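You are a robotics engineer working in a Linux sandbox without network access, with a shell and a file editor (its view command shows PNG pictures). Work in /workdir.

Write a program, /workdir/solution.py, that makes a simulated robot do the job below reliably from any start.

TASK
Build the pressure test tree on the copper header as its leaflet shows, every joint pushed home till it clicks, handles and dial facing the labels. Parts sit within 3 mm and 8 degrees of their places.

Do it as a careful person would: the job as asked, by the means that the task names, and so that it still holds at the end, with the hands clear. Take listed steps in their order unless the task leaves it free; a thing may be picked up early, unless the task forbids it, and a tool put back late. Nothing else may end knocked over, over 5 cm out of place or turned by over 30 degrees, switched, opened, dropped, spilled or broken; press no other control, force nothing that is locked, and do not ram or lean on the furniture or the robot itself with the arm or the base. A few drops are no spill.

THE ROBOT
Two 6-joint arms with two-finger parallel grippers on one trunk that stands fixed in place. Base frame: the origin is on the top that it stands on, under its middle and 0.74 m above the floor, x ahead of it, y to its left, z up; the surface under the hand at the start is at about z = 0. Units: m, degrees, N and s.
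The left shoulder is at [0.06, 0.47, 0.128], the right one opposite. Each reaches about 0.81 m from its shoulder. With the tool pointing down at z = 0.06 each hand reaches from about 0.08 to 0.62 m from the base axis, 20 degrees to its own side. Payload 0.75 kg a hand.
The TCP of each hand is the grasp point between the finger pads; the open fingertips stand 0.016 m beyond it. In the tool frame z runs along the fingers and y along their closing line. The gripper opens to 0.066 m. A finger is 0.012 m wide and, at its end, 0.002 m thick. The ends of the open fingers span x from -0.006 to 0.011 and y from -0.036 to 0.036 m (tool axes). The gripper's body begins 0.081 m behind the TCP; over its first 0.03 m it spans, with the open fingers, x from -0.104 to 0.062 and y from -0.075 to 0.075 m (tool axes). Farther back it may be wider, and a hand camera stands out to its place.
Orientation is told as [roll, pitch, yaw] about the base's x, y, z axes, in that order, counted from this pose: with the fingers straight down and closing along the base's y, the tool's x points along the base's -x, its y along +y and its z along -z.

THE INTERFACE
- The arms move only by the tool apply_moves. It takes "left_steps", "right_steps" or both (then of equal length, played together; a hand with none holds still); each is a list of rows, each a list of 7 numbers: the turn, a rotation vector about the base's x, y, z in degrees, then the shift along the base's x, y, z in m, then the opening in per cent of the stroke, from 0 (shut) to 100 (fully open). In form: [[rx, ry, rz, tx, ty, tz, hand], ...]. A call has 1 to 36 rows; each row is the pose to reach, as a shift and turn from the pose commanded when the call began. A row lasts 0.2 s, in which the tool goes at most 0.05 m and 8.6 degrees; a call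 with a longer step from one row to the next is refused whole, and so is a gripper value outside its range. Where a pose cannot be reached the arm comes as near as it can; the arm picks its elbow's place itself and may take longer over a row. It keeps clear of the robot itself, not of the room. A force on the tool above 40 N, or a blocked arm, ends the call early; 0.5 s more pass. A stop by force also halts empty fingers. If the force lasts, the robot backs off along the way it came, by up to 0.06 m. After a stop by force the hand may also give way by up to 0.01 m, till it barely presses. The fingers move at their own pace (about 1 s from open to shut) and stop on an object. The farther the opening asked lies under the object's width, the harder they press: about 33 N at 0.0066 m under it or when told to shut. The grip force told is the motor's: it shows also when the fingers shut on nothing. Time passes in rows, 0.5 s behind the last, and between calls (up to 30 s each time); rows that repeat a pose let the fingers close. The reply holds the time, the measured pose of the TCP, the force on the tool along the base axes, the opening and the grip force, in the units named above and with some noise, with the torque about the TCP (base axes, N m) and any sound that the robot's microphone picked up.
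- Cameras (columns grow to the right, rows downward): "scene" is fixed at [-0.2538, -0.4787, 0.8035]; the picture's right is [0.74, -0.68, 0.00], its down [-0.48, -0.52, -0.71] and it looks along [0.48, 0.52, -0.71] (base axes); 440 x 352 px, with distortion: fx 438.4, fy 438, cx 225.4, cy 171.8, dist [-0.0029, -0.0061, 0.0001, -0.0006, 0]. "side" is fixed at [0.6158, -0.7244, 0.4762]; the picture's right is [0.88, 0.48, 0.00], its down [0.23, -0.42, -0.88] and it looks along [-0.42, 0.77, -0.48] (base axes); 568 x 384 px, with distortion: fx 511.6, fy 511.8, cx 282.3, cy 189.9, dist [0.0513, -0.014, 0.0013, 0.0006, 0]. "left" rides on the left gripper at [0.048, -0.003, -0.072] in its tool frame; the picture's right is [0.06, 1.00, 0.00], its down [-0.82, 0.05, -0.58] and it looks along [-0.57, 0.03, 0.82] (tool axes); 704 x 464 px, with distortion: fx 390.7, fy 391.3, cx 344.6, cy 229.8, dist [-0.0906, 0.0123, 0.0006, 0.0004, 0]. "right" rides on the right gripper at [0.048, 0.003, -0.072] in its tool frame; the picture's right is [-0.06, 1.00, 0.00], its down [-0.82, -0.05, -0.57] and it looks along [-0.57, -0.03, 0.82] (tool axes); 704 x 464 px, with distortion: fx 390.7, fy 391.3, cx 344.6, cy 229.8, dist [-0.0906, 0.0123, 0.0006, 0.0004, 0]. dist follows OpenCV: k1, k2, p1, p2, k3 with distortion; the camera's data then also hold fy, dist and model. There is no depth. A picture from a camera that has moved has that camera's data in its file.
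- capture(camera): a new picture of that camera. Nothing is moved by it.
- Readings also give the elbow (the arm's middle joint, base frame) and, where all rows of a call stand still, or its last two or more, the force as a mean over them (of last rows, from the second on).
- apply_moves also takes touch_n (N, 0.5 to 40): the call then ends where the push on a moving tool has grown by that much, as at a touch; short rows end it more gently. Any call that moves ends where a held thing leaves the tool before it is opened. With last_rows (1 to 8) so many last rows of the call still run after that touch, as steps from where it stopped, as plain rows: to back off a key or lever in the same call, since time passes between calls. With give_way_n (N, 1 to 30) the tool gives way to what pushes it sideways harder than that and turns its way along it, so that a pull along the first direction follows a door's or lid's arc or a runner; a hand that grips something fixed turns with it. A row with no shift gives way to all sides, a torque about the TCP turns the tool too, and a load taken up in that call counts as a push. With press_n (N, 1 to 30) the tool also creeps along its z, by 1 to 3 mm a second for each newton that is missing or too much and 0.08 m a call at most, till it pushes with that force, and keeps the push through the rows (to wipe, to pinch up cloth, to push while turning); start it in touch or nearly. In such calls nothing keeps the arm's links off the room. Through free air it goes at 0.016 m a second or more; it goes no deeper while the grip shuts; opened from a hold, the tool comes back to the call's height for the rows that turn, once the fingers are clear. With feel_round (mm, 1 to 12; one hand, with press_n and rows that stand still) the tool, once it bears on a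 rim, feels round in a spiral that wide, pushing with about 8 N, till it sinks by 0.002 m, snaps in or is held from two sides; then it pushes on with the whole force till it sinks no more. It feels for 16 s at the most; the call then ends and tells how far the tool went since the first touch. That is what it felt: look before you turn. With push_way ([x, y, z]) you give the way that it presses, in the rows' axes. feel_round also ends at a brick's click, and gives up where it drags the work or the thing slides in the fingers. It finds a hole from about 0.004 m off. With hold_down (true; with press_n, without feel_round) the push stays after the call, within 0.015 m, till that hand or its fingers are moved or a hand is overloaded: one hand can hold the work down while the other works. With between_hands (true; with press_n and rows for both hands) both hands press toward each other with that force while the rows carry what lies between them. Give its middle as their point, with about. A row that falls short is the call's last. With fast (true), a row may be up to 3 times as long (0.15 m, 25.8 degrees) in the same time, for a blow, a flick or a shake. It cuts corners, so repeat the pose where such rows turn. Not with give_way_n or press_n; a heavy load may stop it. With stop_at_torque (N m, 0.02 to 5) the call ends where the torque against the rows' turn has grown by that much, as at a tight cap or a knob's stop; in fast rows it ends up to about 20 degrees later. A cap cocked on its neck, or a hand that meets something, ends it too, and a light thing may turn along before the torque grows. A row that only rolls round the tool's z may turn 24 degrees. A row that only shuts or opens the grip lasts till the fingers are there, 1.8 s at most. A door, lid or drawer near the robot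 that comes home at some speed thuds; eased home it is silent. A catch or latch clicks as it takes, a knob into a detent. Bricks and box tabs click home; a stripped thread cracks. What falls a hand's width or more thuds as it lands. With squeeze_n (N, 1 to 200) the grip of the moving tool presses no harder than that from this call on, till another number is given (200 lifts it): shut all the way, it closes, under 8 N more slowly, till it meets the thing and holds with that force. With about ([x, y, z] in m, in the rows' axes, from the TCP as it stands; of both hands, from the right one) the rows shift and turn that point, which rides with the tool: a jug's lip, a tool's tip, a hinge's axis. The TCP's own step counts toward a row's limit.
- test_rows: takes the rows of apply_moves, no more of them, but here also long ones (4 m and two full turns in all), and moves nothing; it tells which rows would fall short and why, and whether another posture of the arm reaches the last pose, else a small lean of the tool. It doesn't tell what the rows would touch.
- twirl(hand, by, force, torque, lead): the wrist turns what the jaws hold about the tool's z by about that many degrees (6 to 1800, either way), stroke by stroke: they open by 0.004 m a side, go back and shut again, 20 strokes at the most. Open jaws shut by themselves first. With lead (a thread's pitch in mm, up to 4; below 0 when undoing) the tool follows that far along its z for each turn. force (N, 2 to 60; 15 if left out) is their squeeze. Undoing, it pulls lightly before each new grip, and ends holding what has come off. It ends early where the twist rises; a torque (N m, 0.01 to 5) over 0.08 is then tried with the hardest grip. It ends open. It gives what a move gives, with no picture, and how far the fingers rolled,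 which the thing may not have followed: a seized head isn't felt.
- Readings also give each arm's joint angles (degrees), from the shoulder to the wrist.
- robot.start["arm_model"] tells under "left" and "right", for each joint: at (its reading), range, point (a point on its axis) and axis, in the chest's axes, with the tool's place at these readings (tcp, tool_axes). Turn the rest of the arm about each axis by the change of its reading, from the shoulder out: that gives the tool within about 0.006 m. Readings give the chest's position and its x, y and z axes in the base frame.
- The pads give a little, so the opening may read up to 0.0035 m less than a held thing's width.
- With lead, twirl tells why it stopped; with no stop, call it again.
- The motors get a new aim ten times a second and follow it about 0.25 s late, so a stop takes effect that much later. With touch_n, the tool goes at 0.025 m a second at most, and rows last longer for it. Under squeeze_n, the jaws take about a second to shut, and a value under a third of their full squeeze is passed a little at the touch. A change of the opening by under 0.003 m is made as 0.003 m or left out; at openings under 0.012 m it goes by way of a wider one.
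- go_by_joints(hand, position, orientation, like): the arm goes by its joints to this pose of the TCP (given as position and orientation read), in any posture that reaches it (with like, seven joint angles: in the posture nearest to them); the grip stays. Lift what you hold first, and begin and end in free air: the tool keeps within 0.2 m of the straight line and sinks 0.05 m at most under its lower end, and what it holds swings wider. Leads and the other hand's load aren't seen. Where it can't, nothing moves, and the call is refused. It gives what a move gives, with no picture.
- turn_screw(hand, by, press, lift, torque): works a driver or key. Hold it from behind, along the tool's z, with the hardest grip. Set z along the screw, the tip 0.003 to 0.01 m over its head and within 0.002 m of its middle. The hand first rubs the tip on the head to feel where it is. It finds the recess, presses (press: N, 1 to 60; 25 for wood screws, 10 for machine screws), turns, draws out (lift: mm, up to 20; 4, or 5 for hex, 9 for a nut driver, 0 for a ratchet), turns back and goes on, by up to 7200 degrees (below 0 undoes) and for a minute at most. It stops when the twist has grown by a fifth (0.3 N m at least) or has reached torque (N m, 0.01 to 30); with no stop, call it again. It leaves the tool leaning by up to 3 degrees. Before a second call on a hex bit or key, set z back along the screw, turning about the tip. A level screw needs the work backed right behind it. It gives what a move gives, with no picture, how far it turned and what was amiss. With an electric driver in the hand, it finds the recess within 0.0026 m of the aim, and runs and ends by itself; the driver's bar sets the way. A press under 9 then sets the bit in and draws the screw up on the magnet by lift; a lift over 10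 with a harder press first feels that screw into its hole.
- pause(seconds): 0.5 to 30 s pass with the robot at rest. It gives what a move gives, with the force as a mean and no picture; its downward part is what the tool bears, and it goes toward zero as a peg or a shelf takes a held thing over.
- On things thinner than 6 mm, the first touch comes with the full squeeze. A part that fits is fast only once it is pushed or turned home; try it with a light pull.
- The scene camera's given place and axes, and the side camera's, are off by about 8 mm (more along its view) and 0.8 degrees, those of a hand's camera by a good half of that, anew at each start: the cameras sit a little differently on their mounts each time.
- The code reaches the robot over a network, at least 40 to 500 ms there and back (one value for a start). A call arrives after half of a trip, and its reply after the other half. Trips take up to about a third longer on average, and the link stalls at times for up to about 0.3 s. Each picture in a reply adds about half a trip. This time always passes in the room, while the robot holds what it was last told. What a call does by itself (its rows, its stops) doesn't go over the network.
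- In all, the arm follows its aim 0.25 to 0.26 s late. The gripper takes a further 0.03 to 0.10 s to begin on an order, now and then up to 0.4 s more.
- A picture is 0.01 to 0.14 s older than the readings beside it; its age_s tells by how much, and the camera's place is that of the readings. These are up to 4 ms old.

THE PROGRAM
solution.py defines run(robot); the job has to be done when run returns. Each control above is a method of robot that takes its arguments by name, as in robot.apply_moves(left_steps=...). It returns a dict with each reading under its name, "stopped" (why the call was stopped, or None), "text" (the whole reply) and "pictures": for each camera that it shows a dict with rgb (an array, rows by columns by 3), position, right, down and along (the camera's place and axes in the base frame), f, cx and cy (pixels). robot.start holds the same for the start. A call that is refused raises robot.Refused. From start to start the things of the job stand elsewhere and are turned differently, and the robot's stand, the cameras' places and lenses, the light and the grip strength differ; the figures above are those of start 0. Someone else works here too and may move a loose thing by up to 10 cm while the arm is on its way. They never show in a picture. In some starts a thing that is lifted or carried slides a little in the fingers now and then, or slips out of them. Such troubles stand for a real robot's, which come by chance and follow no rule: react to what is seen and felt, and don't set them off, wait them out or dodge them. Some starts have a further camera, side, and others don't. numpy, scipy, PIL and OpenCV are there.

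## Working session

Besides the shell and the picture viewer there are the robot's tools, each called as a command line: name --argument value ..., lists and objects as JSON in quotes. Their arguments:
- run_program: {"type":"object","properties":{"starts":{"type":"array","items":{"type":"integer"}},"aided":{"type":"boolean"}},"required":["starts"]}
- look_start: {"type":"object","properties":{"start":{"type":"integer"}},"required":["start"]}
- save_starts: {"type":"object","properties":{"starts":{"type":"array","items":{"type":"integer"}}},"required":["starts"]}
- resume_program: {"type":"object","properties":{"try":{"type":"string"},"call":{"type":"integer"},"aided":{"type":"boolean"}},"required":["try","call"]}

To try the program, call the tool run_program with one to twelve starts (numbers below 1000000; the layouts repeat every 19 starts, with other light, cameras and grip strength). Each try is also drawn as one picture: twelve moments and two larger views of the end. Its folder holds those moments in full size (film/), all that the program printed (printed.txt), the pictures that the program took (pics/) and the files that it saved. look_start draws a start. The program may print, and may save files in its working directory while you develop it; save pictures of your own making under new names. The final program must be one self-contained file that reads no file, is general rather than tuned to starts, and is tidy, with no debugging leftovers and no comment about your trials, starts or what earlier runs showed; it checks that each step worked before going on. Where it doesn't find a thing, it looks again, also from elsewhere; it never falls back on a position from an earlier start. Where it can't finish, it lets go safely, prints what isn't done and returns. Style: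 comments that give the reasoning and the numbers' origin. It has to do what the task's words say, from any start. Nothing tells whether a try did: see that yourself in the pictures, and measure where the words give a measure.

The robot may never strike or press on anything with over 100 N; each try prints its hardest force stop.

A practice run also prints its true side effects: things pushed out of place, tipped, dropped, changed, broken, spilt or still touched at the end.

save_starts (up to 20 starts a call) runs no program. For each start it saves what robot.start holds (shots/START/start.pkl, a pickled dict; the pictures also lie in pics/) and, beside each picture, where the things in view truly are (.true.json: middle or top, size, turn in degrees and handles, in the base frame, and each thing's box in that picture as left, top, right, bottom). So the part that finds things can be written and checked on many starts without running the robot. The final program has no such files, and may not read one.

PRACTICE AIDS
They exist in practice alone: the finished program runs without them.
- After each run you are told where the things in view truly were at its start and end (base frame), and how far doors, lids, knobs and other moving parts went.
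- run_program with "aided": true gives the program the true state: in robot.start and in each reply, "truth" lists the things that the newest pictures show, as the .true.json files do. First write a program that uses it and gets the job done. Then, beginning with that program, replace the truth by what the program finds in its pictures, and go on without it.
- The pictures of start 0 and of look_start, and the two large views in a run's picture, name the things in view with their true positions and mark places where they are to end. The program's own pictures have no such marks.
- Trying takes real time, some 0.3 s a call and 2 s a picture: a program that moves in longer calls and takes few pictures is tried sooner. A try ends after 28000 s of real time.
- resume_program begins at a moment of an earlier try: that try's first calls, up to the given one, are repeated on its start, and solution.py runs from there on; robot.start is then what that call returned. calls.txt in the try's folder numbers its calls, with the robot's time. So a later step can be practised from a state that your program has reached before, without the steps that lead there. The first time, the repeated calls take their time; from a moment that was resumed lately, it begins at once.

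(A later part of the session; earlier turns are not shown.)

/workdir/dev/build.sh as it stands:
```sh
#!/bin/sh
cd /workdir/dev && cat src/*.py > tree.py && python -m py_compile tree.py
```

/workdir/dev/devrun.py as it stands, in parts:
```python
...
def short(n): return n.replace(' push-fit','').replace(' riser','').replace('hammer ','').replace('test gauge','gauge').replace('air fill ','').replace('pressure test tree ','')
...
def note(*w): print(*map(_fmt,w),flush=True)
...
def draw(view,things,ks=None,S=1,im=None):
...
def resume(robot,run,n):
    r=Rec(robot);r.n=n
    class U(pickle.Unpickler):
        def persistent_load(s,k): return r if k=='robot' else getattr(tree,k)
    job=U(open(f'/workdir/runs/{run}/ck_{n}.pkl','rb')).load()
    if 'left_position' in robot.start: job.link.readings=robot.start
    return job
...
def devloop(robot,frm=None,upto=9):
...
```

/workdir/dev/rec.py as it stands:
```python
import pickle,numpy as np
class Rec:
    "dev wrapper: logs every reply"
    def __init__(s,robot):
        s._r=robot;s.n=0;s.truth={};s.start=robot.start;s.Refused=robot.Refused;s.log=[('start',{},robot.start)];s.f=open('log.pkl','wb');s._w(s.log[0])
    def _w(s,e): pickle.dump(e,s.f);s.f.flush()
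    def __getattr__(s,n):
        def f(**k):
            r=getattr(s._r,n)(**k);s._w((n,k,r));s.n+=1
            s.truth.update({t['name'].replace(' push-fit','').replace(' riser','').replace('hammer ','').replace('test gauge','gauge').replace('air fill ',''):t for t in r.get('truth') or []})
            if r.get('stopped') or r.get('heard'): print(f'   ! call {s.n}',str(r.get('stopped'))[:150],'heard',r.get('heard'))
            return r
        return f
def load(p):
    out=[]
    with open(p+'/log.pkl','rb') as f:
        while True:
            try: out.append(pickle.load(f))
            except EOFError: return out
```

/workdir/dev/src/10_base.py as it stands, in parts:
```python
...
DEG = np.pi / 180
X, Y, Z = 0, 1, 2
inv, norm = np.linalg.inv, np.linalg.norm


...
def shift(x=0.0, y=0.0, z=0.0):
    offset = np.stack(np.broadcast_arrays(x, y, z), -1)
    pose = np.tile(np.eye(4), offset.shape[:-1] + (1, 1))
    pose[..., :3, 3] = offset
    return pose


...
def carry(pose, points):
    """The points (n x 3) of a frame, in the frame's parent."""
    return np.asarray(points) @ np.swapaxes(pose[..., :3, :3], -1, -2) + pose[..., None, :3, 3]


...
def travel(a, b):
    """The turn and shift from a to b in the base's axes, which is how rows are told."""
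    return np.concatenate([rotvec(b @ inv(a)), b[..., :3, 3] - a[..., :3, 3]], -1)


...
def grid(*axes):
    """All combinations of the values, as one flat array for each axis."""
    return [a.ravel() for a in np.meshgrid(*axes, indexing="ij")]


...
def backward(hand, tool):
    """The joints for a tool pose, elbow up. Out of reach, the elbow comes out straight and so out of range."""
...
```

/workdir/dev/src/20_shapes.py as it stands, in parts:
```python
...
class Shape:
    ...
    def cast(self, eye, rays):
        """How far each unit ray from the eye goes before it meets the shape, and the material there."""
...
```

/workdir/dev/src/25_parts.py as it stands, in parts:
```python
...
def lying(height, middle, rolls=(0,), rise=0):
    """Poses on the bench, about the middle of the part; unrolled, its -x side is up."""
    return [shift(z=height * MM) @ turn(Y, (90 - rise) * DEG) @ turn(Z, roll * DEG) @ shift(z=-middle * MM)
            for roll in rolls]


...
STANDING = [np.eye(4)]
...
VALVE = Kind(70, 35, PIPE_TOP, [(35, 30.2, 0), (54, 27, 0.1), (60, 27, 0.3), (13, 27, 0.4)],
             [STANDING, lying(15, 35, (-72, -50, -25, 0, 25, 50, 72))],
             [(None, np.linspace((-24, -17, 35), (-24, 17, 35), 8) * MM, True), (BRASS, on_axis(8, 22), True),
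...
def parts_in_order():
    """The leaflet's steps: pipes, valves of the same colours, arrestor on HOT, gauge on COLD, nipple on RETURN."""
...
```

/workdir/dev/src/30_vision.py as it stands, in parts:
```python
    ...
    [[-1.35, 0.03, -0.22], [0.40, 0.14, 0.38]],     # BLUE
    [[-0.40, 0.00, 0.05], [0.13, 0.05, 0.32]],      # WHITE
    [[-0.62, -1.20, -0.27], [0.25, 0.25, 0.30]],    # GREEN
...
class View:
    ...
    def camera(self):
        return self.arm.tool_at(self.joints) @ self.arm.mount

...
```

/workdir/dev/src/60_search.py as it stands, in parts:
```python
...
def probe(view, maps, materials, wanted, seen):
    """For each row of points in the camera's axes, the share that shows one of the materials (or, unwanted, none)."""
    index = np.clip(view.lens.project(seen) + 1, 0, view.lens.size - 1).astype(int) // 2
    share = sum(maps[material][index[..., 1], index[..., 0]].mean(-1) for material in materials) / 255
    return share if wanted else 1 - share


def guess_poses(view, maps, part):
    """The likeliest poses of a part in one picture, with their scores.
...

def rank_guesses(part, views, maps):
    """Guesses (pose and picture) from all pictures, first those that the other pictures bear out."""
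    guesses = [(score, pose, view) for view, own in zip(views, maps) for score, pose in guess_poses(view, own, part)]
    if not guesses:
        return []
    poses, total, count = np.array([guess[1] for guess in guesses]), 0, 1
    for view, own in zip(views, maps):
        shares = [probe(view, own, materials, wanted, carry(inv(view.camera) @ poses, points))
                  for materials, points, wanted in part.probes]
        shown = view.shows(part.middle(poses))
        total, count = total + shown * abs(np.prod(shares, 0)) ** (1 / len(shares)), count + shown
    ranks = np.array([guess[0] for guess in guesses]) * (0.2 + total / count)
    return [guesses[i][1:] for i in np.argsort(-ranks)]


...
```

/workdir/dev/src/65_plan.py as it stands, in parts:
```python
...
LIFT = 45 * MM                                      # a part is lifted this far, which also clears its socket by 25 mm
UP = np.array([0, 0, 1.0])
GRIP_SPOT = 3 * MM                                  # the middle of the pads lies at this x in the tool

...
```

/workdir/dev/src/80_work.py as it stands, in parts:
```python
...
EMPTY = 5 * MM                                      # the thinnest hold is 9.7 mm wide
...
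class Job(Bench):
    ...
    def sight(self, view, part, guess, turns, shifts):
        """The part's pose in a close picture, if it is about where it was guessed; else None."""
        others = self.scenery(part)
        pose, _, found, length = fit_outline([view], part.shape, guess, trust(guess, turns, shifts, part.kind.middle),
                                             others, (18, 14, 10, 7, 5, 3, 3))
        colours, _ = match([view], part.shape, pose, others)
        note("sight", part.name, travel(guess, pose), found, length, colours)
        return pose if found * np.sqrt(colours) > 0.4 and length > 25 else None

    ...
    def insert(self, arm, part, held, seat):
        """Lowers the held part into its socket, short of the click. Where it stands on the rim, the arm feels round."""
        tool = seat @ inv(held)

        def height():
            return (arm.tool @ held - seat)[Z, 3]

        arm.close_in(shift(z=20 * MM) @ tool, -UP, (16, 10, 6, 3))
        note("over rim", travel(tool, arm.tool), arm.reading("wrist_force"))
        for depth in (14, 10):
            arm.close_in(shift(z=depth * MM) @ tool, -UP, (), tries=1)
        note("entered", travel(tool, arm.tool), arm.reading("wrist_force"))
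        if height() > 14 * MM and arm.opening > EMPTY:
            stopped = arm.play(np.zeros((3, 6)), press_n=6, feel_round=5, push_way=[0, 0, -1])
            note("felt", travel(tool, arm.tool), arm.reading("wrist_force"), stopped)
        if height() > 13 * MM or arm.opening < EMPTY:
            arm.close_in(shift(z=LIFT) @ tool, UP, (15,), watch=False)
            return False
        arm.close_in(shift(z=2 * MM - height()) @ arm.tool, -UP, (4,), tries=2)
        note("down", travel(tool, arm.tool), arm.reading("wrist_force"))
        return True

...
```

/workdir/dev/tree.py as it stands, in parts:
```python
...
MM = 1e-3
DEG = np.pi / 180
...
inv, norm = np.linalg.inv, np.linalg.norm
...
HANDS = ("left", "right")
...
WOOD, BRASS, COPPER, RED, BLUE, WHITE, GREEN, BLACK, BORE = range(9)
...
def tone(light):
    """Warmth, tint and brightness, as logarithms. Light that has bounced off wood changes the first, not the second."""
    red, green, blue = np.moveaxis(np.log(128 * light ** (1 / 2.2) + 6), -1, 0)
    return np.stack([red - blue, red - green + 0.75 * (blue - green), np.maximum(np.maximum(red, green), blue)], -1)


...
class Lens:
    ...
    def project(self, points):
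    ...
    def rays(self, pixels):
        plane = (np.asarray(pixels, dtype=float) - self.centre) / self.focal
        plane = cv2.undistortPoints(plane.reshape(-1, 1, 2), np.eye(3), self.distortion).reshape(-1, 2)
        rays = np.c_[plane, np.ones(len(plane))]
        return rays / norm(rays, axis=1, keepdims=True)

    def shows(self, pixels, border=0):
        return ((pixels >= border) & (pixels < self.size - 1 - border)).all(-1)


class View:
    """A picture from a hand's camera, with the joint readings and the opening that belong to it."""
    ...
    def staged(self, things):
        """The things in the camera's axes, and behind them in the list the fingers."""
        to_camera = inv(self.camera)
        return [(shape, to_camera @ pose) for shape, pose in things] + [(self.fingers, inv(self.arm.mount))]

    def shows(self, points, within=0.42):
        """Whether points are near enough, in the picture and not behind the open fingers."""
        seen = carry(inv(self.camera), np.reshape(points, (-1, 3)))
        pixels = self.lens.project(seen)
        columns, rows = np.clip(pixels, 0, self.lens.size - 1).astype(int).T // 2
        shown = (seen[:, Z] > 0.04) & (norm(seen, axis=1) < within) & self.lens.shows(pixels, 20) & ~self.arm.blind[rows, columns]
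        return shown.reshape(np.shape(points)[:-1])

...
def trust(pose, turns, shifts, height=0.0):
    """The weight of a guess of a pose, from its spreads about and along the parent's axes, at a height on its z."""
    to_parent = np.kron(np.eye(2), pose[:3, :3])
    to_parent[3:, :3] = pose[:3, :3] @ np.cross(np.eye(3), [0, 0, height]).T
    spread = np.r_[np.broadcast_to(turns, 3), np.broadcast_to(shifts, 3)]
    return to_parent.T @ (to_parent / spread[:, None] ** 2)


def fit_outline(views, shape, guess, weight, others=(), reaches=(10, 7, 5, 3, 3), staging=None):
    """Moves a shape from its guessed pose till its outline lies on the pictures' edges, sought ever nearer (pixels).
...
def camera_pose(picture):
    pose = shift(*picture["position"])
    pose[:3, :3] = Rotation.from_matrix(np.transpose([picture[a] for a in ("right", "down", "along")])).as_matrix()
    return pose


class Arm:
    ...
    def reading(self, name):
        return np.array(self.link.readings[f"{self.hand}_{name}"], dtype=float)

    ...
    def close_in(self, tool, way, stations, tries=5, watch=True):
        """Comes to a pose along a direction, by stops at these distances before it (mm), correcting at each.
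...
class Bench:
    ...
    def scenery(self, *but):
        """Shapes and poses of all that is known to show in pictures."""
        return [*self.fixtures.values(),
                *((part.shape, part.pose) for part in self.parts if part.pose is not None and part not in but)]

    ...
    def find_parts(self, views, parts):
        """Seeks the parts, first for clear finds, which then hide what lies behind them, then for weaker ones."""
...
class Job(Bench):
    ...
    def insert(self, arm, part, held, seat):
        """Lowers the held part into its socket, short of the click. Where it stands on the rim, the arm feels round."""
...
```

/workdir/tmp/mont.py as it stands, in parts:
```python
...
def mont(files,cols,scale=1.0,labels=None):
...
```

View /workdir/runs/018_start0/film.png

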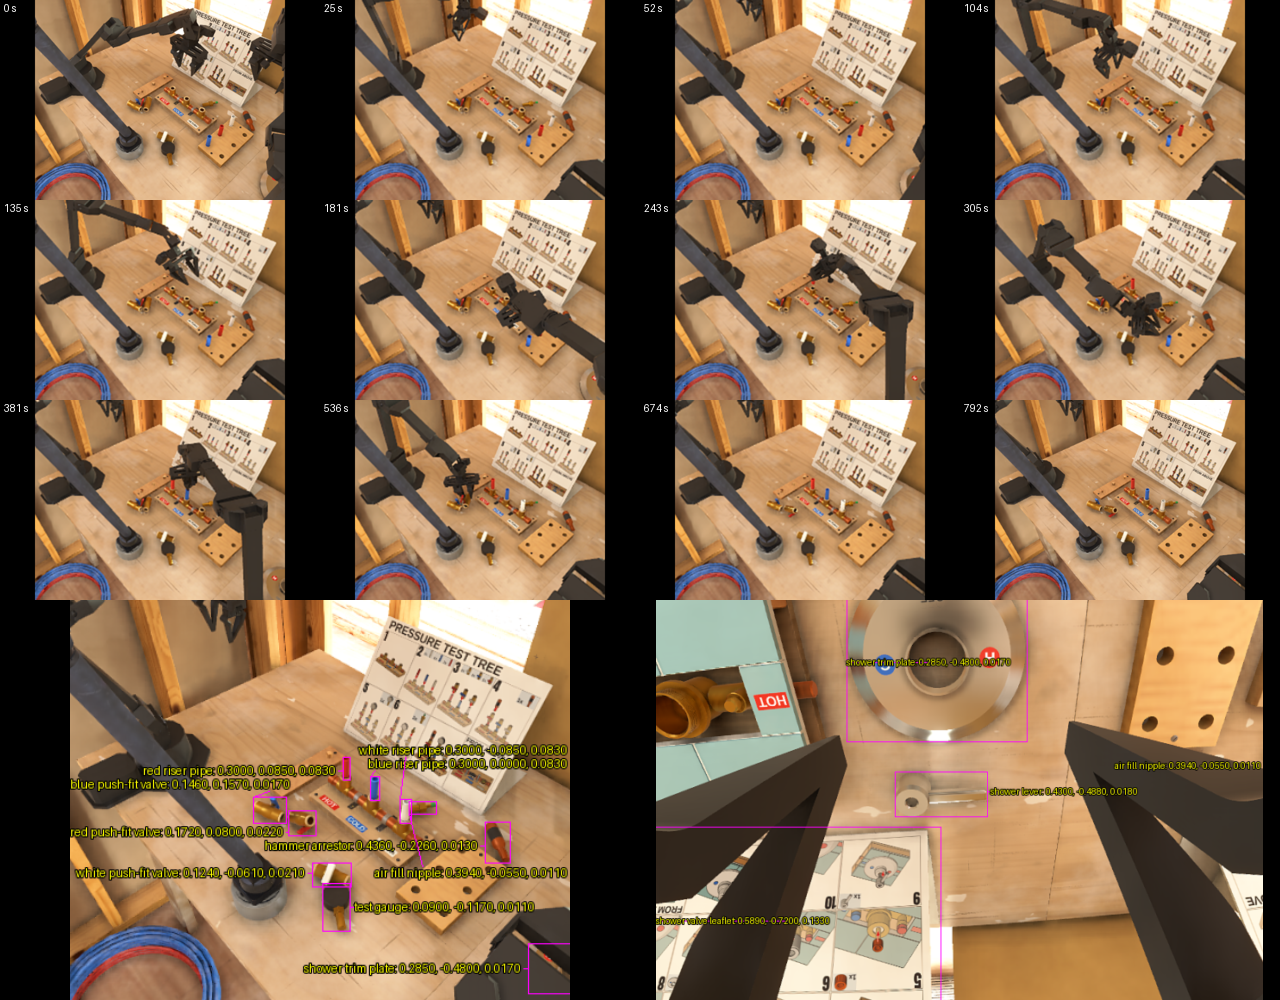

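```bash
cd /workdir; sed -n 255,280p runs/018_start0/calls.txt | cut -c1-250; ls runs/018_start0/pics | grep png | tr '\n' ' '; cat tmp/mont.py
```

```text
255 508.7 s apply_moves
256 515.2 s apply_moves
257 518.7 s apply_moves
258 519.0 s capture
259 520.6 s apply_moves
260 522.3 s apply_moves
261 523.8 s apply_moves
262 525.6 s apply_moves
263 526.0 s capture
264 527.7 s apply_moves
265 529.1 s apply_moves
266 530.6 s apply_moves
267 532.1 s apply_moves
268 533.3 s apply_moves
269 534.7 s apply_moves
270 536.4 s apply_moves
271 537.9 s apply_moves
272 539.3 s apply_moves
273 539.7 s capture
274 541.6 s apply_moves
275 543.4 s apply_moves
276 545.4 s apply_moves
277 545.7 s capture
278 549.9 s apply_moves
279 550.2 s capture
280 555.4 s apply_moves
000_left.png 000_right.png 000_scene.png 000_side.png 002_left.png 004_right.png 008_left.png 011_left.png 013_left.png 016_left.png 019_left.png 021_left.png 024_left.png 026_left.png 029_left.png 033_right.png 036_right.png 038_right.png 041_right.png 043_right.png 046_right.png 048_right.png 052_right.png 055_right.png 059_left.png 062_left.png 064_left.png 067_left.png 069_left.png 072_left.png 076_left.png 079_left.png 081_left.png 084_left.png 088_right.png 090_right.png 092_right.png 095_right.png 097_right.png 099_right.png 103_right.png 105_right.png 108_right.png 110_right.png 113_right.png 118_right.png 129_right.png 132_right.png 147_right.png 151_left.png 170_left.png 176_left.png 187_left.png 189_left.png 204_left.png 208_right.png 228_right.png 230_right.png 232_right.png 235_right.png 237_right.png 240_right.png 243_right.png 248_right.png 258_right.png 261_right.png 277_right.png 279_right.png 297_left.png 302_left.png 313_left.png 317_left.png 319_left.png 321_left.png 326_right.png 329_left.png 331_left.png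 333_left.png 335_left.png 337_left.png 340_left.png 343_left.png 345_left.png 347_left.png 350_right.png 352_right.png 354_right.png 357_right.png 359_right.png 361_right.png 363_right.png 365_right.png 368_right.png 372_left.png 374_left.png 376_left.png 378_left.png 380_left.png 382_left.png 384_left.png 386_left.png 388_left.png 391_left.png 393_left.png 395_left.png 397_left.png 399_left.png 402_right.png 404_right.png 406_right.png 408_right.png 410_right.png 412_right.png 415_right.png 417_right.png 419_right.png 421_right.png 423_right.png 425_right.png 427_right.png 429_right.png import cv2,numpy as np,sys,os
def mont(files,cols,scale=1.0,labels=None):
    ims=[]
    for i,f in enumerate(files):
        im=cv2.imread(f) if isinstance(f,str) else f
        if im is None: continue
        im=cv2.resize(im,None,fx=scale,fy=scale,interpolation=cv2.INTER_CUBIC if scale>1 else cv2.INTER_AREA)
        lab=labels[i] if labels else (f[-30:] if isinstance(f,str) else str(i))
        cv2.putText(im,lab,(3,14),0,0.5,(0,0,0),3);cv2.putText(im,lab,(3,14),0,0.5,(255,255,255),1)
        ims.append(im)
    h=max(i.shape[0] for i in ims);w=max(i.shape[1] for i in ims)
    rows=(len(ims)+cols-1)//cols
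    M=np.zeros((rows*h,cols*w,3),np.uint8)
    for k,im in enumerate(ims): M[(k//cols)*h:(k//cols)*h+im.shape[0],(k%cols)*w:(k%cols)*w+im.shape[1]]=im
    return M
if __name__=='__main__':
    cv2.imwrite(sys.argv[1],mont(sys.argv[4:],int(sys.argv[2]),float(sys.argv[3])))
```

```bash
cd /workdir; P=runs/018_start0/pics; python tmp/mont.py tmp/m.png 2 0.9 $P/297_left.png $P/302_left.png $P/313_left.png $P/317_left.png; python - <<'E'
import sys; sys.path.insert(0,'dev')
from rec import load
L=load('runs/018_start0')
import numpy as np
for i in range(262,278):
    n,k,r=L[i]
    if 'left_position' in r: print(i,n,{a:(np.round(b[-1],3).tolist(),len(b)) if 'steps' in a else b for a,b in k.items()},r['left_position'],r['left_orientation'],r['left_opening'],r['left_grip_force'],r['left_wrist_force'],[ (t['centre'],t['tilt']) for t in r.get('truth') or [] if 'red push' in t['name']])
    else: print(i,n,[ (t['centre'],t['tilt']) for t in r.get('truth') or [] if 'red push' in t['name']])
print(L[274][2]['text'])
E
```

```text
262 apply_moves {'left_steps': ([0.113, -0.078, 0.278, 0.007, -0.005, -0.031, 63.636], 5)} [0.2063, 0.1484, 0.0233] [-13.4, 1.0, 42.8] 0.042 0.0 [-0.2, -0.3, 2.8] [([0.185, 0.131, 0.017], 90)]
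263 capture [([0.185, 0.131, 0.017], 90)]
264 apply_moves {'left_steps': ([0.145, 0.035, -0.073, 0.0, -0.001, 0.0, 63.636], 3)} [0.2063, 0.1491, 0.022] [-13.2, 0.9, 42.9] 0.042 0.0 [-1.2, 1.0, 1.9] [([0.185, 0.131, 0.017], 90)]
265 apply_moves {'left_steps': ([0.002, -0.034, -0.112, 0.0, -0.001, 0.0, 63.636], 3)} [0.206, 0.1499, 0.0207] [-12.8, 0.6, 42.6] 0.042 0.0 [0.0, 2.3, -0.7] [([0.185, 0.131, 0.017], 90)]
266 apply_moves {'left_steps': ([-0.34, -0.087, 0.12, 0.001, -0.002, 0.001, 63.636], 3)} [0.2074, 0.1485, 0.0209] [-12.9, 0.7, 42.7] 0.042 0.0 [-1.4, 2.2, -0.3] [([0.185, 0.131, 0.017], 90)]
267 apply_moves {'left_steps': ([-0.238, -0.103, 0.061, -0.0, -0.001, 0.0, 63.636], 3)} [0.2076, 0.148, 0.0211] [-13.0, 0.8, 43.0] 0.042 0.1 [-1.1, 3.0, 0.5] [([0.185, 0.131, 0.017], 90)]
268 apply_moves {'left_steps': ([0.0, 0.0, 0.0, 0.0, 0.0, 0.0, 0.0], 1)} [0.2077, 0.1475, 0.0211] [-13.1, 0.8, 43.1] 0.0264 33.5 [-0.2, 1.8, 0.7] [([0.184, 0.131, 0.017], 90)]
269 apply_moves {'left_steps': ([-0.017, 0.042, -0.041, -0.0, -0.0, 0.012, 0.0], 3)} [0.2066, 0.1498, 0.0247] [-12.1, 0.5, 43.0] 0.0264 33.5 [0.9, -0.7, -3.8] [([0.183, 0.133, 0.02], 90)]
270 apply_moves {'left_steps': ([-0.687, -0.245, -0.002, 0.0, -0.002, 0.019, 0.0], 4)} [0.2071, 0.1474, 0.043] [-12.5, 0.5, 43.1] 0.0264 33.1 [0.6, -0.3, -3.5] [([0.184, 0.131, 0.039], 90)]
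271 apply_moves {'left_steps': ([-0.497, -0.02, -0.115, -0.0, -0.0, 0.012, 0.0], 3)} [0.2061, 0.1469, 0.0547] [-13.1, 1.0, 42.5] 0.0264 33.4 [0.6, -0.8, -3.8] [([0.184, 0.131, 0.05], 90)]
272 apply_moves {'left_steps': ([0.036, 0.042, 0.258, 0.001, 0.0, 0.011, 0.0], 3)} [0.2079, 0.1467, 0.0655] [-13.1, 0.9, 42.7] 0.0264 32.8 [0.0, 0.5, -3.8] [([0.185, 0.13, 0.061], 90)]
273 capture [([0.185, 0.13, 0.062], 90)]
274 apply_moves {'left_steps': ([42.481, -80.173, -19.582, 0.092, -0.051, 0.137, 0.0], 21)} [0.221, 0.1489, 0.1115] [-18.8, -4.8, 39.4] 0.0 26.6 [0.1, 1.3, -1.6] [([0.173, 0.08, 0.022], 120)]
275 apply_moves {'left_steps': ([0.0, 0.0, 0.0, 0.0, 0.0, 0.0, 100.0], 1)} [0.2215, 0.1484, 0.112] [-19.0, -4.8, 39.5] 0.0661 0.0 [0.6, -0.7, 0.7] [([0.172, 0.08, 0.022], 120)]
276 apply_moves {'left_steps': ([7.81, 19.486, 19.228, -0.017, -0.025, 0.094, 100.0], 5)} [0.204, 0.1246, 0.2043] [0.6, 1.5, 58.0] 0.0661 0.1 [-1.7, 2.3, -0.8] [([0.172, 0.08, 0.022], 120)]
277 capture [([0.172, 0.08, 0.022], 120)]
time_s: 541.6
left_position: [0.221, 0.1489, 0.1115]
left_orientation: [-18.8, -4.8, 39.4]
left_wrist_force: [0.1, 1.3, -1.6]
left_wrist_torque: [-0.07, 0.0, -0.01]
left_opening: 0.0
left_grip_force: 26.6
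left_joint angles: [69.0, -5.2, 0.0, 121.3, -13.7, 48.1, 115.3]
left_elbow: [0.0718, 0.44, 0.432]
right_position: [0.2749, -0.468, 0.2862]
right_orientation: [-1.2, -1.9, 3.5]
right_wrist_force: [1.1, 0.9, 0.2]
right_wrist_torque: [-0.01, 0.03, -0.01]
right_opening: 0.0
right_grip_force: 25.5
right_joint angles: [1.6, -27.3, 0.0, 105.0, -1.1, 100.5, -2.2]
right_elbow: [-0.025, -0.4721, 0.422]
left joints allow a turn about the tool's z of: [290.0, -60.0]
chest position: [0.0, -0.0, 0.128]
chest axes: [[1.0, 0.0, 0.0], [0.0, 1.0, 0.0], [0.0, 0.0, 1.0]]
stopped in row 5 (left hand): the held thing left the tool; the commanded pose is now the measured one
```

View /workdir/tmp/m.png

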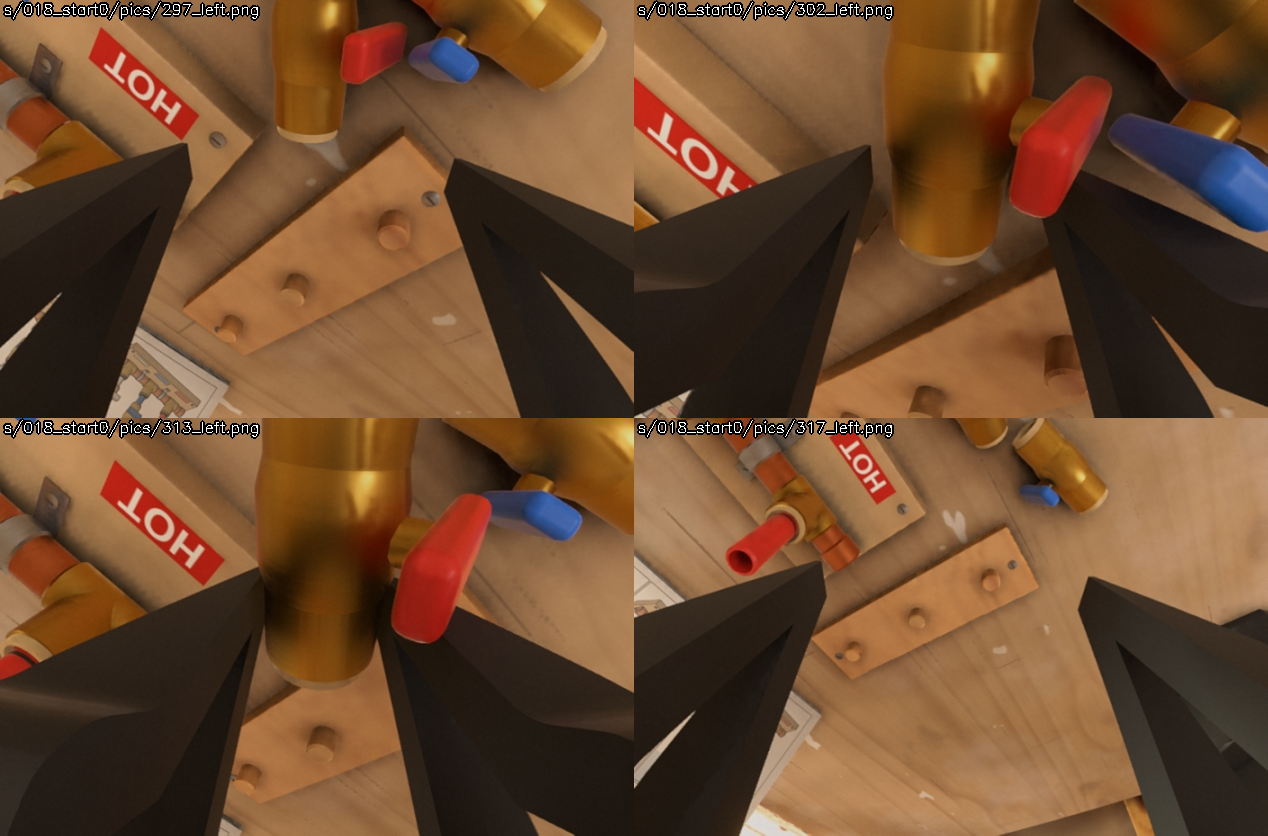

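```bash
cd /workdir; cat >> dev/devrun.py <<'E'
# ---- offline work on a checkpoint and the pictures taken after it
def at(run,n,frm=None,to=10**6,keep=True):
    class U(pickle.Unpickler):
        def persistent_load(s,k): return None if k=='robot' else getattr(tree,k)
    job=U(open(f'/workdir/runs/{run}/ck_{n}.pkl','rb')).load();views=[];last=None;truth={}
    L=load('/workdir/runs/'+run);n0=L[0][1].get('n',0)
    for i,(name,k,r) in enumerate(L):
        if i+n0>to: break
        if 'left_position' in r: last=r
        truth.update({short(t['name']):t for t in r.get('truth') or []})
        if name=='capture' and i+n0>(n if frm is None else frm) and k['camera'] in HANDS:
            a=job.arms[HANDS.index(k['camera'])];p=r['pictures'][a.hand]
            views.append(View(a,p,backward(a.hand,camera_pose(p)@inv(a.told_mount)),last[a.hand+'_opening']));views[-1].rgb=p['rgb'];views[-1].call=i+n0
    return job,views,truth
E
sed -i 's/def __init__(s,robot):/def __init__(s,robot,n=0):/; s/s._r=robot;s.n=0;/s._r=robot;s.n=n;/; s/(.start.,{},robot.start)/("start",{"n":n},robot.start)/' dev/rec.py
sed -i 's/r=Rec(robot);r.n=n/r=Rec(robot,n)/' dev/devrun.py
cat > tmp/a1.py <<'E'
import sys; sys.path[:0]=['/workdir/dev','/workdir/tmp']
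from devrun import *
from mont import mont
job,views,truth=at('018_start0',275,to=300)
pt=np.array(truth['red valve']['centre'])
ims=[]
for v in views:
    if v.shows(pt):
        u=v.lens.project(carry(inv(v.camera),[pt]))[0].astype(int)
        ims.append(cv2.getRectSubPix(v.rgb[:,:,::-1].copy(),(160,160),tuple(map(float,u))))
job,views,truth=at('018_start0',191,to=235)
for v in views:
    if v.call in (194,) or v.call>205: ims.append(cv2.resize(v.rgb[:,:,::-1],(243,160)));print(v.call,v.wood)
cv2.imwrite('tmp/m.png',mont(ims,4,1.4))
E
python tmp/a1.py
```

```text
194 [ 0.63 -0.04  5.21]
207 [ 0.63 -0.04  5.21]
212 [ 0.63 -0.04  5.15]
222 [ 0.63 -0.04  5.18]
224 [ 0.63 -0.04  5.2 ]
```

View /workdir/tmp/m.png

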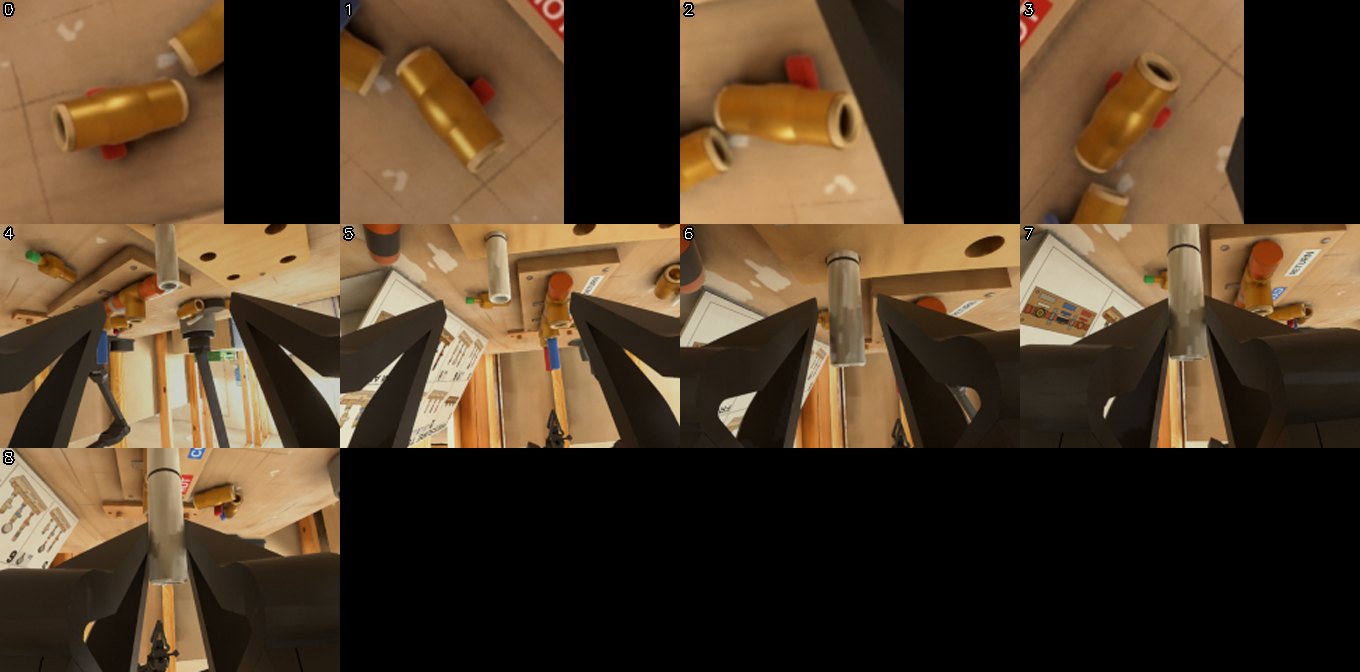

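```bash
cd /workdir; cat > tmp/a2.py <<'E'
import sys; sys.path[:0]=['/workdir/dev','/workdir/tmp']
from devrun import *
from mont import mont
job,views,truth=at('018_start0',191,to=235)
part=job.parts[2]
ims=[]
for v in views:
    if v.call in (194,207,212):
        pose,_,found,n=fit_outline([v],part.shape,part.pose,trust(part.pose,3*DEG,4*MM,.036),job.scenery(part),(18,14,10,7,5,3,3))
        st=v.staged([(part.shape,pose)]+job.scenery(part))
        r,c=np.mgrid[0:464:2,0:704:2];px=np.c_[c.ravel(),r.ravel()]
        d,m,w=cast(st,v.lens.rays(px));k=(w==0)&(m==WHITE)
        t=tone(v.light[px[k,1],px[k,0]])-v.wood
        print(v.call,found,np.percentile(t,[10,50,90],axis=0).T.round(2).tolist())
        ims.append(draw(v,[(part.shape,pose)]+job.scenery(part),[0]))
        T=tone(v.light)-v.wood
        ims.append(cv2.applyColorMap(np.clip(128+T[...,0]*200,0,255).astype('u1'),cv2.COLORMAP_JET))
cv2.imwrite('tmp/m.png',mont(ims,2,.8))
E
python tmp/a2.py
```

```text
194 0.5893035 [[-0.24, -0.13, -0.05], [-0.05, -0.02, 0.0], [-0.35, -0.27, -0.05]]
207 0.65827274 [[-0.4, -0.26, -0.01], [-0.05, -0.02, 0.0], [-0.24, -0.05, 0.17]]
212 0.6847557 [[-0.31, -0.16, -0.01], [-0.03, -0.01, 0.01], [-0.57, -0.31, -0.06]]
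```

View /workdir/tmp/m.png

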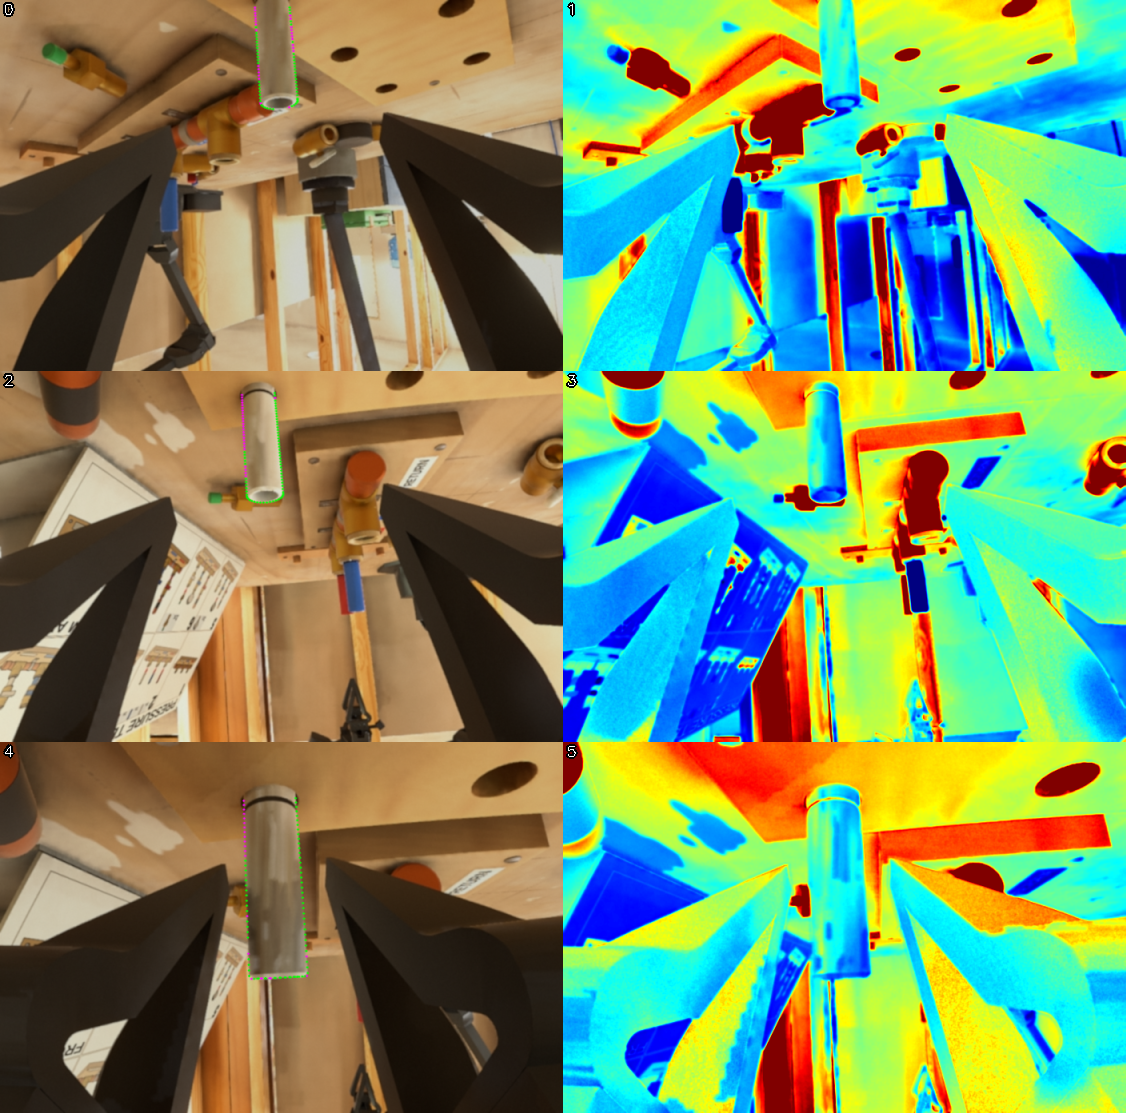

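```bash
cd /workdir; python - <<'E'
import re
def sub(f,a,b,n=1):
    p='dev/src/'+f;s=open(p).read();assert s.count(a)>=1,(f,a);open(p,'w').write(s.replace(a,b,n))
sub('25_parts.py',"[STANDING, lying(15, 35, (-72, -50, -25, 0, 25, 50, 72))],","[STANDING, lying(15, 35, (-72, -50, -25, 0, 25, 50, 72)), lying(27.5, 35, [180], rise=29)],")
sub('30_vision.py',"[[-0.40, 0.00, 0.05], [0.13, 0.05, 0.32]],      # WHITE","[[-0.35, 0.00, 0.02], [0.15, 0.05, 0.32]],      # WHITE")
sub('60_search.py','''def rank_guesses(part, views, maps):
    """Guesses (pose and picture) from all pictures, first those that the other pictures bear out."""
    guesses = [(score, pose, view) for view, own in zip(views, maps) for score, pose in guess_poses(view, own, part)]
    if not guesses:
        return []
    poses, total, count = np.array([guess[1] for guess in guesses]), 0, 1
    for view, own in zip(views, maps):
        shares = [probe(view, own, materials, wanted, carry(inv(view.camera) @ poses, points))
                  for materials, points, wanted in part.probes]
        shown = view.shows(part.middle(poses))
        total, count = total + shown * abs(np.prod(shares, 0)) ** (1 / len(shares)), count + shown
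    ranks = np.array([guess[0] for guess in guesses]) * (0.2 + total / count)
    return [guesses[i][1:] for i in np.argsort(-ranks)]
''','''def propped(part, pose, view):
    """The pose, and those that look the same in this picture but lie on or lean against something."""
    middle = part.middle(pose)
    ray = view.camera[:3, 3] - middle
    rise, tilt = grid(np.array([0, 6, 12, 19, 27, 36]) * MM, np.array([0, -15, 15, -30, 30]) * DEG)
    tilts = shift(0 * tilt)
    tilts[:, :3, :3] = Rotation.from_rotvec(np.outer(tilt, np.cross(pose[:3, Z], UP))).as_matrix()
    return shift(*(middle + np.outer(rise, ray / ray[Z])).T) @ tilts @ shift(*-middle) @ pose


def rank_guesses(part, views, maps):
    """Guesses (pose and picture) from all pictures, first those that the other pictures bear out."""
    guesses = [(score, pose, view) for view, own in zip(views, maps) for score, pose in guess_poses(view, own, part)]
    if not guesses:
        return []
    poses, total, count = np.array([propped(part, *guess[1:]) for guess in guesses]), 0, 1
    for view, own in zip(views, maps):
        shares = [probe(view, own, materials, wanted, carry(inv(view.camera) @ poses, points))
                  for materials, points, wanted in part.probes]
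        shown = view.shows(part.middle(poses[:, :1]))
        total, count = total + shown * abs(np.prod(shares, 0)) ** (1 / len(shares)), count + shown
    ranks = np.array([guess[:1] for guess in guesses]) * (0.2 + total / count)
    ranks[:, 1:] *= 0.85                            # most things lie flat on the bench
    return [(poses[i, ranks[i].argmax()], guesses[i][2]) for i in np.argsort(-ranks.max(1))]
''')
sub('65_plan.py',"UP = np.array([0, 0, 1.0])\n","")
sub('10_base.py',"X, Y, Z = 0, 1, 2\n","X, Y, Z = 0, 1, 2\nUP = np.array([0, 0, 1.0])\n")
E
dev/build.sh; cat > tmp/a1.py <<'E'
import sys; sys.path[:0]=['/workdir/dev','/workdir/tmp']
from devrun import *
job,views,truth=at('018_start0',275,to=288)
print(len(views))
p=job.parts[3];p.probes=parts_in_order()[3].probes
t=time.time();job.find_parts(views,[p]);print(time.time()-t,p.pose,p.pose is not None and p.middle(),truth['red valve'])
E
export OMP_NUM_THREADS=1 OPENBLAS_NUM_THREADS=1; python tmp/a1.py; cat tmp/t5.py tmp/all1.sh
```

```text
5
0.8637313842773438 [[-0.01 -1.    0.02  0.17]
 [ 0.5  -0.02 -0.87  0.11]
 [ 0.87 -0.    0.5   0.01]
 [ 0.    0.    0.    1.  ]] [0.17 0.08 0.03] {'name': 'red push-fit valve', 'centre': [0.172, 0.08, 0.022], 'size': [0.042, 0.043, 0.07], 'yaw': -179.0, 'tilt': 120, 'foot_top_z': [-0.014, 0.058]}
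import sys; sys.path.insert(0,'/workdir/dev');sys.path.insert(0,'/workdir/tmp')
from devrun import *
for run in sys.argv[1:]:
    job,views,truth=offline(run);t=time.process_time()
    job.find_fixtures(views);job.find_parts(views,job.parts);job.centre_block()
    print(run,'cpu',round(time.process_time()-t),((job.fixtures['block'][1]-job.header)[:2,3]*1000).round(),[p.name for p in job.parts if p.pose is None or norm(p.middle()-truth[p.name]['centre'])>.03]);out=[]
    pickle.dump((job.fixtures,job.bounds,[p.pose for p in job.parts]),open(f'/workdir/runs/{run}/found.pkl','wb'))
    for p in job.parts:
        t=time.process_time();d,a=job.plan(p,p.pose);k=d or a
        s=f'{p.name[0]}{p.name.split()[-1][0]} '+('NONE' if not k else f'{"" if d else "RELAY "}{k.arm.hand[0]} {k.cost:.1f} l{np.arccos(-k.grasp[2,2])/DEG:.0f}')
        top=carry(job.place(p),[[0,0,p.kind.length]])[0];s+=f' p{min(plan_press(a,top,job.obstacles(a,p))[0] for a in job.arms):.1f}'
        out.append(s+f' {time.process_time()-t:.0f}s');p.pose=job.place(p);p.seated=p.home=True
    print('   ','; '.join(out))
cd /workdir; export OMP_NUM_THREADS=1 OPENBLAS_NUM_THREADS=1
(python $1 016_start0 016_start8 017_start2{0,1,2,3,4} > tmp/o1.txt 2>&1 & python $1 017_start{25,26,28,29,30,31,33} > tmp/o2.txt 2>&1; wait); cat tmp/o1.txt tmp/o2.txt
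```

```bash
cd /workdir; cat > tmp/ed.py <<'E'
def sub(f,a,b,n=1):
    p='/workdir/dev/src/'+f;s=open(p).read();assert s.count(a)>=1,(f,a);open(p,'w').write(s.replace(a,b,n))
E
python - <<'E'
import sys;sys.path.insert(0,'tmp')
from ed import sub
sub('80_work.py',"return pose if found * np.sqrt(colours) > 0.4 and length > 25 else None","return pose if found * np.sqrt(colours) > 0.3 and length > 25 else None")
sub('80_work.py','''        for depth in (14, 10):
            arm.close_in(shift(z=depth * MM) @ tool, -UP, (), tries=1)
        note("entered", travel(tool, arm.tool), arm.reading("wrist_force"))
        if height() > 14 * MM and''','''        arm.close_in(shift(z=12 * MM) @ tool, -UP, (), tries=1)
        if height() > 14.5 * MM and arm.reading("wrist_force")[Z] < 3:
            arm.close_in(shift(z=11 * MM) @ tool, -UP, (), tries=1)
        note("entered", travel(tool, arm.tool), arm.reading("wrist_force"))
        if height() > 14.5 * MM and''')
sub('80_work.py',"if height() > 13 * MM or arm.opening < EMPTY:","if height() > 14.5 * MM or arm.opening < EMPTY:")
E
dev/build.sh; cat > solution.py <<'E'
import sys; sys.path.insert(0,'/workdir/dev')
from devrun import *
def run(robot): devloop(robot,('018_start0',275))
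E
```

```text
(no output)
```

resume_program --try "018_start0" --call 275 --aided true

```text
start 0: the program ran to its end; ended at 1432 s after 523 calls; force stops 4, the hardest at 44 N; side effects: none; picture: runs/019_start0/film.png
truly, at the start (base frame, m): red riser pipe middle [0.29, -0.192, 0.036], turned -90.0 degrees; red push-fit valve middle [0.185, 0.131, 0.017], turned 128.0 degrees; hammer arrestor middle [0.436, -0.226, 0.013], turned -33.0 degrees; blue riser pipe middle [0.22, -0.192, 0.036], turned -90.0 degrees; blue push-fit valve middle [0.146, 0.156, 0.017], turned 13.0 degrees; test gauge middle [0.09, -0.117, 0.011], turned 146.0 degrees; white riser pipe middle [0.36, -0.192, 0.036], turned -90.0 degrees; white push-fit valve middle [0.124, -0.061, 0.021], turned -158.0 degrees; air fill nipple middle [0.394, -0.055, 0.011], turned 58.0 degrees; pressure test tree leaflet middle [0.566, 0.058, 0.133], turned -88.0 degrees; shower trim plate middle [0.285, -0.48, 0.017], turned -90.0 degrees; shower lever middle [0.43, -0.488, 0.018], turned 180.0 degrees
truly, at the end (base frame, m): red riser pipe middle [0.3, 0.085, 0.083], turned -85.0 degrees; red push-fit valve middle [0.293, 0.085, 0.132], turned 89.0 degrees; hammer arrestor middle [0.436, -0.226, 0.013], turned -33.0 degrees; blue riser pipe middle [0.3, 0.0, 0.083], turned -61.0 degrees; blue push-fit valve middle [0.146, 0.157, 0.017], turned 18.0 degrees; test gauge middle [0.09, -0.117, 0.011], turned 146.0 degrees; white riser pipe middle [0.3, -0.085, 0.083], turned -75.0 degrees; white push-fit valve middle [0.124, -0.061, 0.021], turned -158.0 degrees; air fill nipple middle [0.394, -0.055, 0.011], turned 58.0 degrees; shower trim plate middle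 [0.285, -0.48, 0.017], turned -90.0 degrees; shower lever middle [0.43, -0.488, 0.018], turned 180.0 degrees; shower valve leaflet middle [0.589, -0.72, 0.133], turned -90.0 degrees
1.0, 23.0, -6.6], [1.0, -1.0, 37.0, -6.7]] [-0.6 -0.4 -0.3 1.1 -1.8 -6.7]
   truth ([0.293, 0.085, 0.132], 90.0, 180) seated True home False
== press red valve: call 695 t=1277 cpu=42
sight red valve [0.0 -0.0 -1.1 0.0 0.0 0.4] 0.71 214 0.63
socket -0.89 0.14 -4.50 0.04
over top [0.2 -0.1 -0.1 0.7 0.2 1.2] [2.0 -2.9 0.8]
   ! call 717 stopped in row 3 (left hand): the force on the tool passed its limit at 40 N (the readings are from after the stop); the commanded pose is now the mea heard None
pushed False [[1.0, -1.0, 1.0, -1.1], [-2.0, 3.0, 0.0, -5.2], [-0.0, -0.0, 5.0, -8.4], [2.0, -2.0, 17.0, -8.5], [-1.0, 0.0, 25.0, -8.5], [-1.0, 1.0, 28.0, -8.5], [-1.0, 1.0, 2.0, -8.5]] [0.1 -0.0 0.1 0.5 -0.2 -8.5]
   truth ([0.294, 0.085, 0.132], 89.0, 180) seated True home False
== press red valve: call 720 t=1315 cpu=42
sight red valve [0.2 -0.0 -0.4 0.3 0.2 0.1] 0.71 218 0.64
socket -0.59 0.35 -4.42 -0.33
over top [0.1 0.3 -0.0 -0.5 -1.3 -1.1] [2.4 -3.3 1.3]
   ! call 742 stopped in row 3 (left hand): the force on the tool passed its limit at 40 N (the readings are from after the stop); the commanded pose is now the mea heard None
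pushed False [[-0.0, -1.0, -0.0, 0.0], [-1.0, 1.0, -1.0, -4.1], [-1.0, 2.0, 5.0, -6.2], [2.0, -2.0, 16.0, -6.2], [-2.0, 2.0, 22.0, -6.3], [2.0, -4.0, 33.0, -6.3], [-1.0, 1.0, 3.0, -6.3]] [-0.1 -0.3 -0.1 0.8 1.0 -6.3]
   truth ([0.293, 0.085, 0.132], 90.0, 180) seated True home False
== press red valve: call 745 t=1351 cpu=43
sight red valve [-0.1 -0.0 0.9 -0.2 -0.5 -0.2] 0.71 205 0.63
socket -0.82 -0.13 -4.66 0.54
over top [0.2 0.2 -0.2 -0.1 0.1 1.8] [2.9 -4.7 1.0]
pushed False [[1.0, -0.0, 1.0, -2.4], [-0.0, -0.0, 2.0, -5.9], [-1.0, -0.0, 4.0, -7.1], [-1.0, -1.0, 16.0, -8.9], [-1.0, 1.0, 22.0, -8.9], [1.0, -2.0, 30.0, -8.9], [0.0, 1.0, 37.0, -9.0]] [-0.6 -0.9 0.2 2.6 -0.9 -9.0]
   truth ([0.293, 0.085, 0.132], 89.0, 180) seated True home False
== press red valve: call 771 t=1390 cpu=43
sight red valve [-0.2 0.1 -1.3 -0.2 0.0 -0.0] 0.71 210 0.63
socket -1.04 -0.10 -4.71 -0.76
over top [0.3 0.3 0.1 0.5 0.4 1.0] [2.5 -3.5 0.3]
pushed False [[1.0, -1.0, 2.0, -3.2], [0.0, -1.0, 1.0, -7.2], [-2.0, 1.0, 9.0, -8.0], [1.0, -3.0, 18.0, -8.1], [1.0, -1.0, 27.0, -8.1], [-1.0, 1.0, 30.0, -8.2], [-1.0, -0.0, 38.0, -8.2]] [0.0 -0.9 -0.2 1.6 -0.2 -8.2]
   truth ([0.293, 0.085, 0.132], 89.0, 180) seated True home False
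STUCK the red valve would not go home
== end: call 798 t=1432 cpu=43
home [True, True, True, False, False, False, False, False, False]
```

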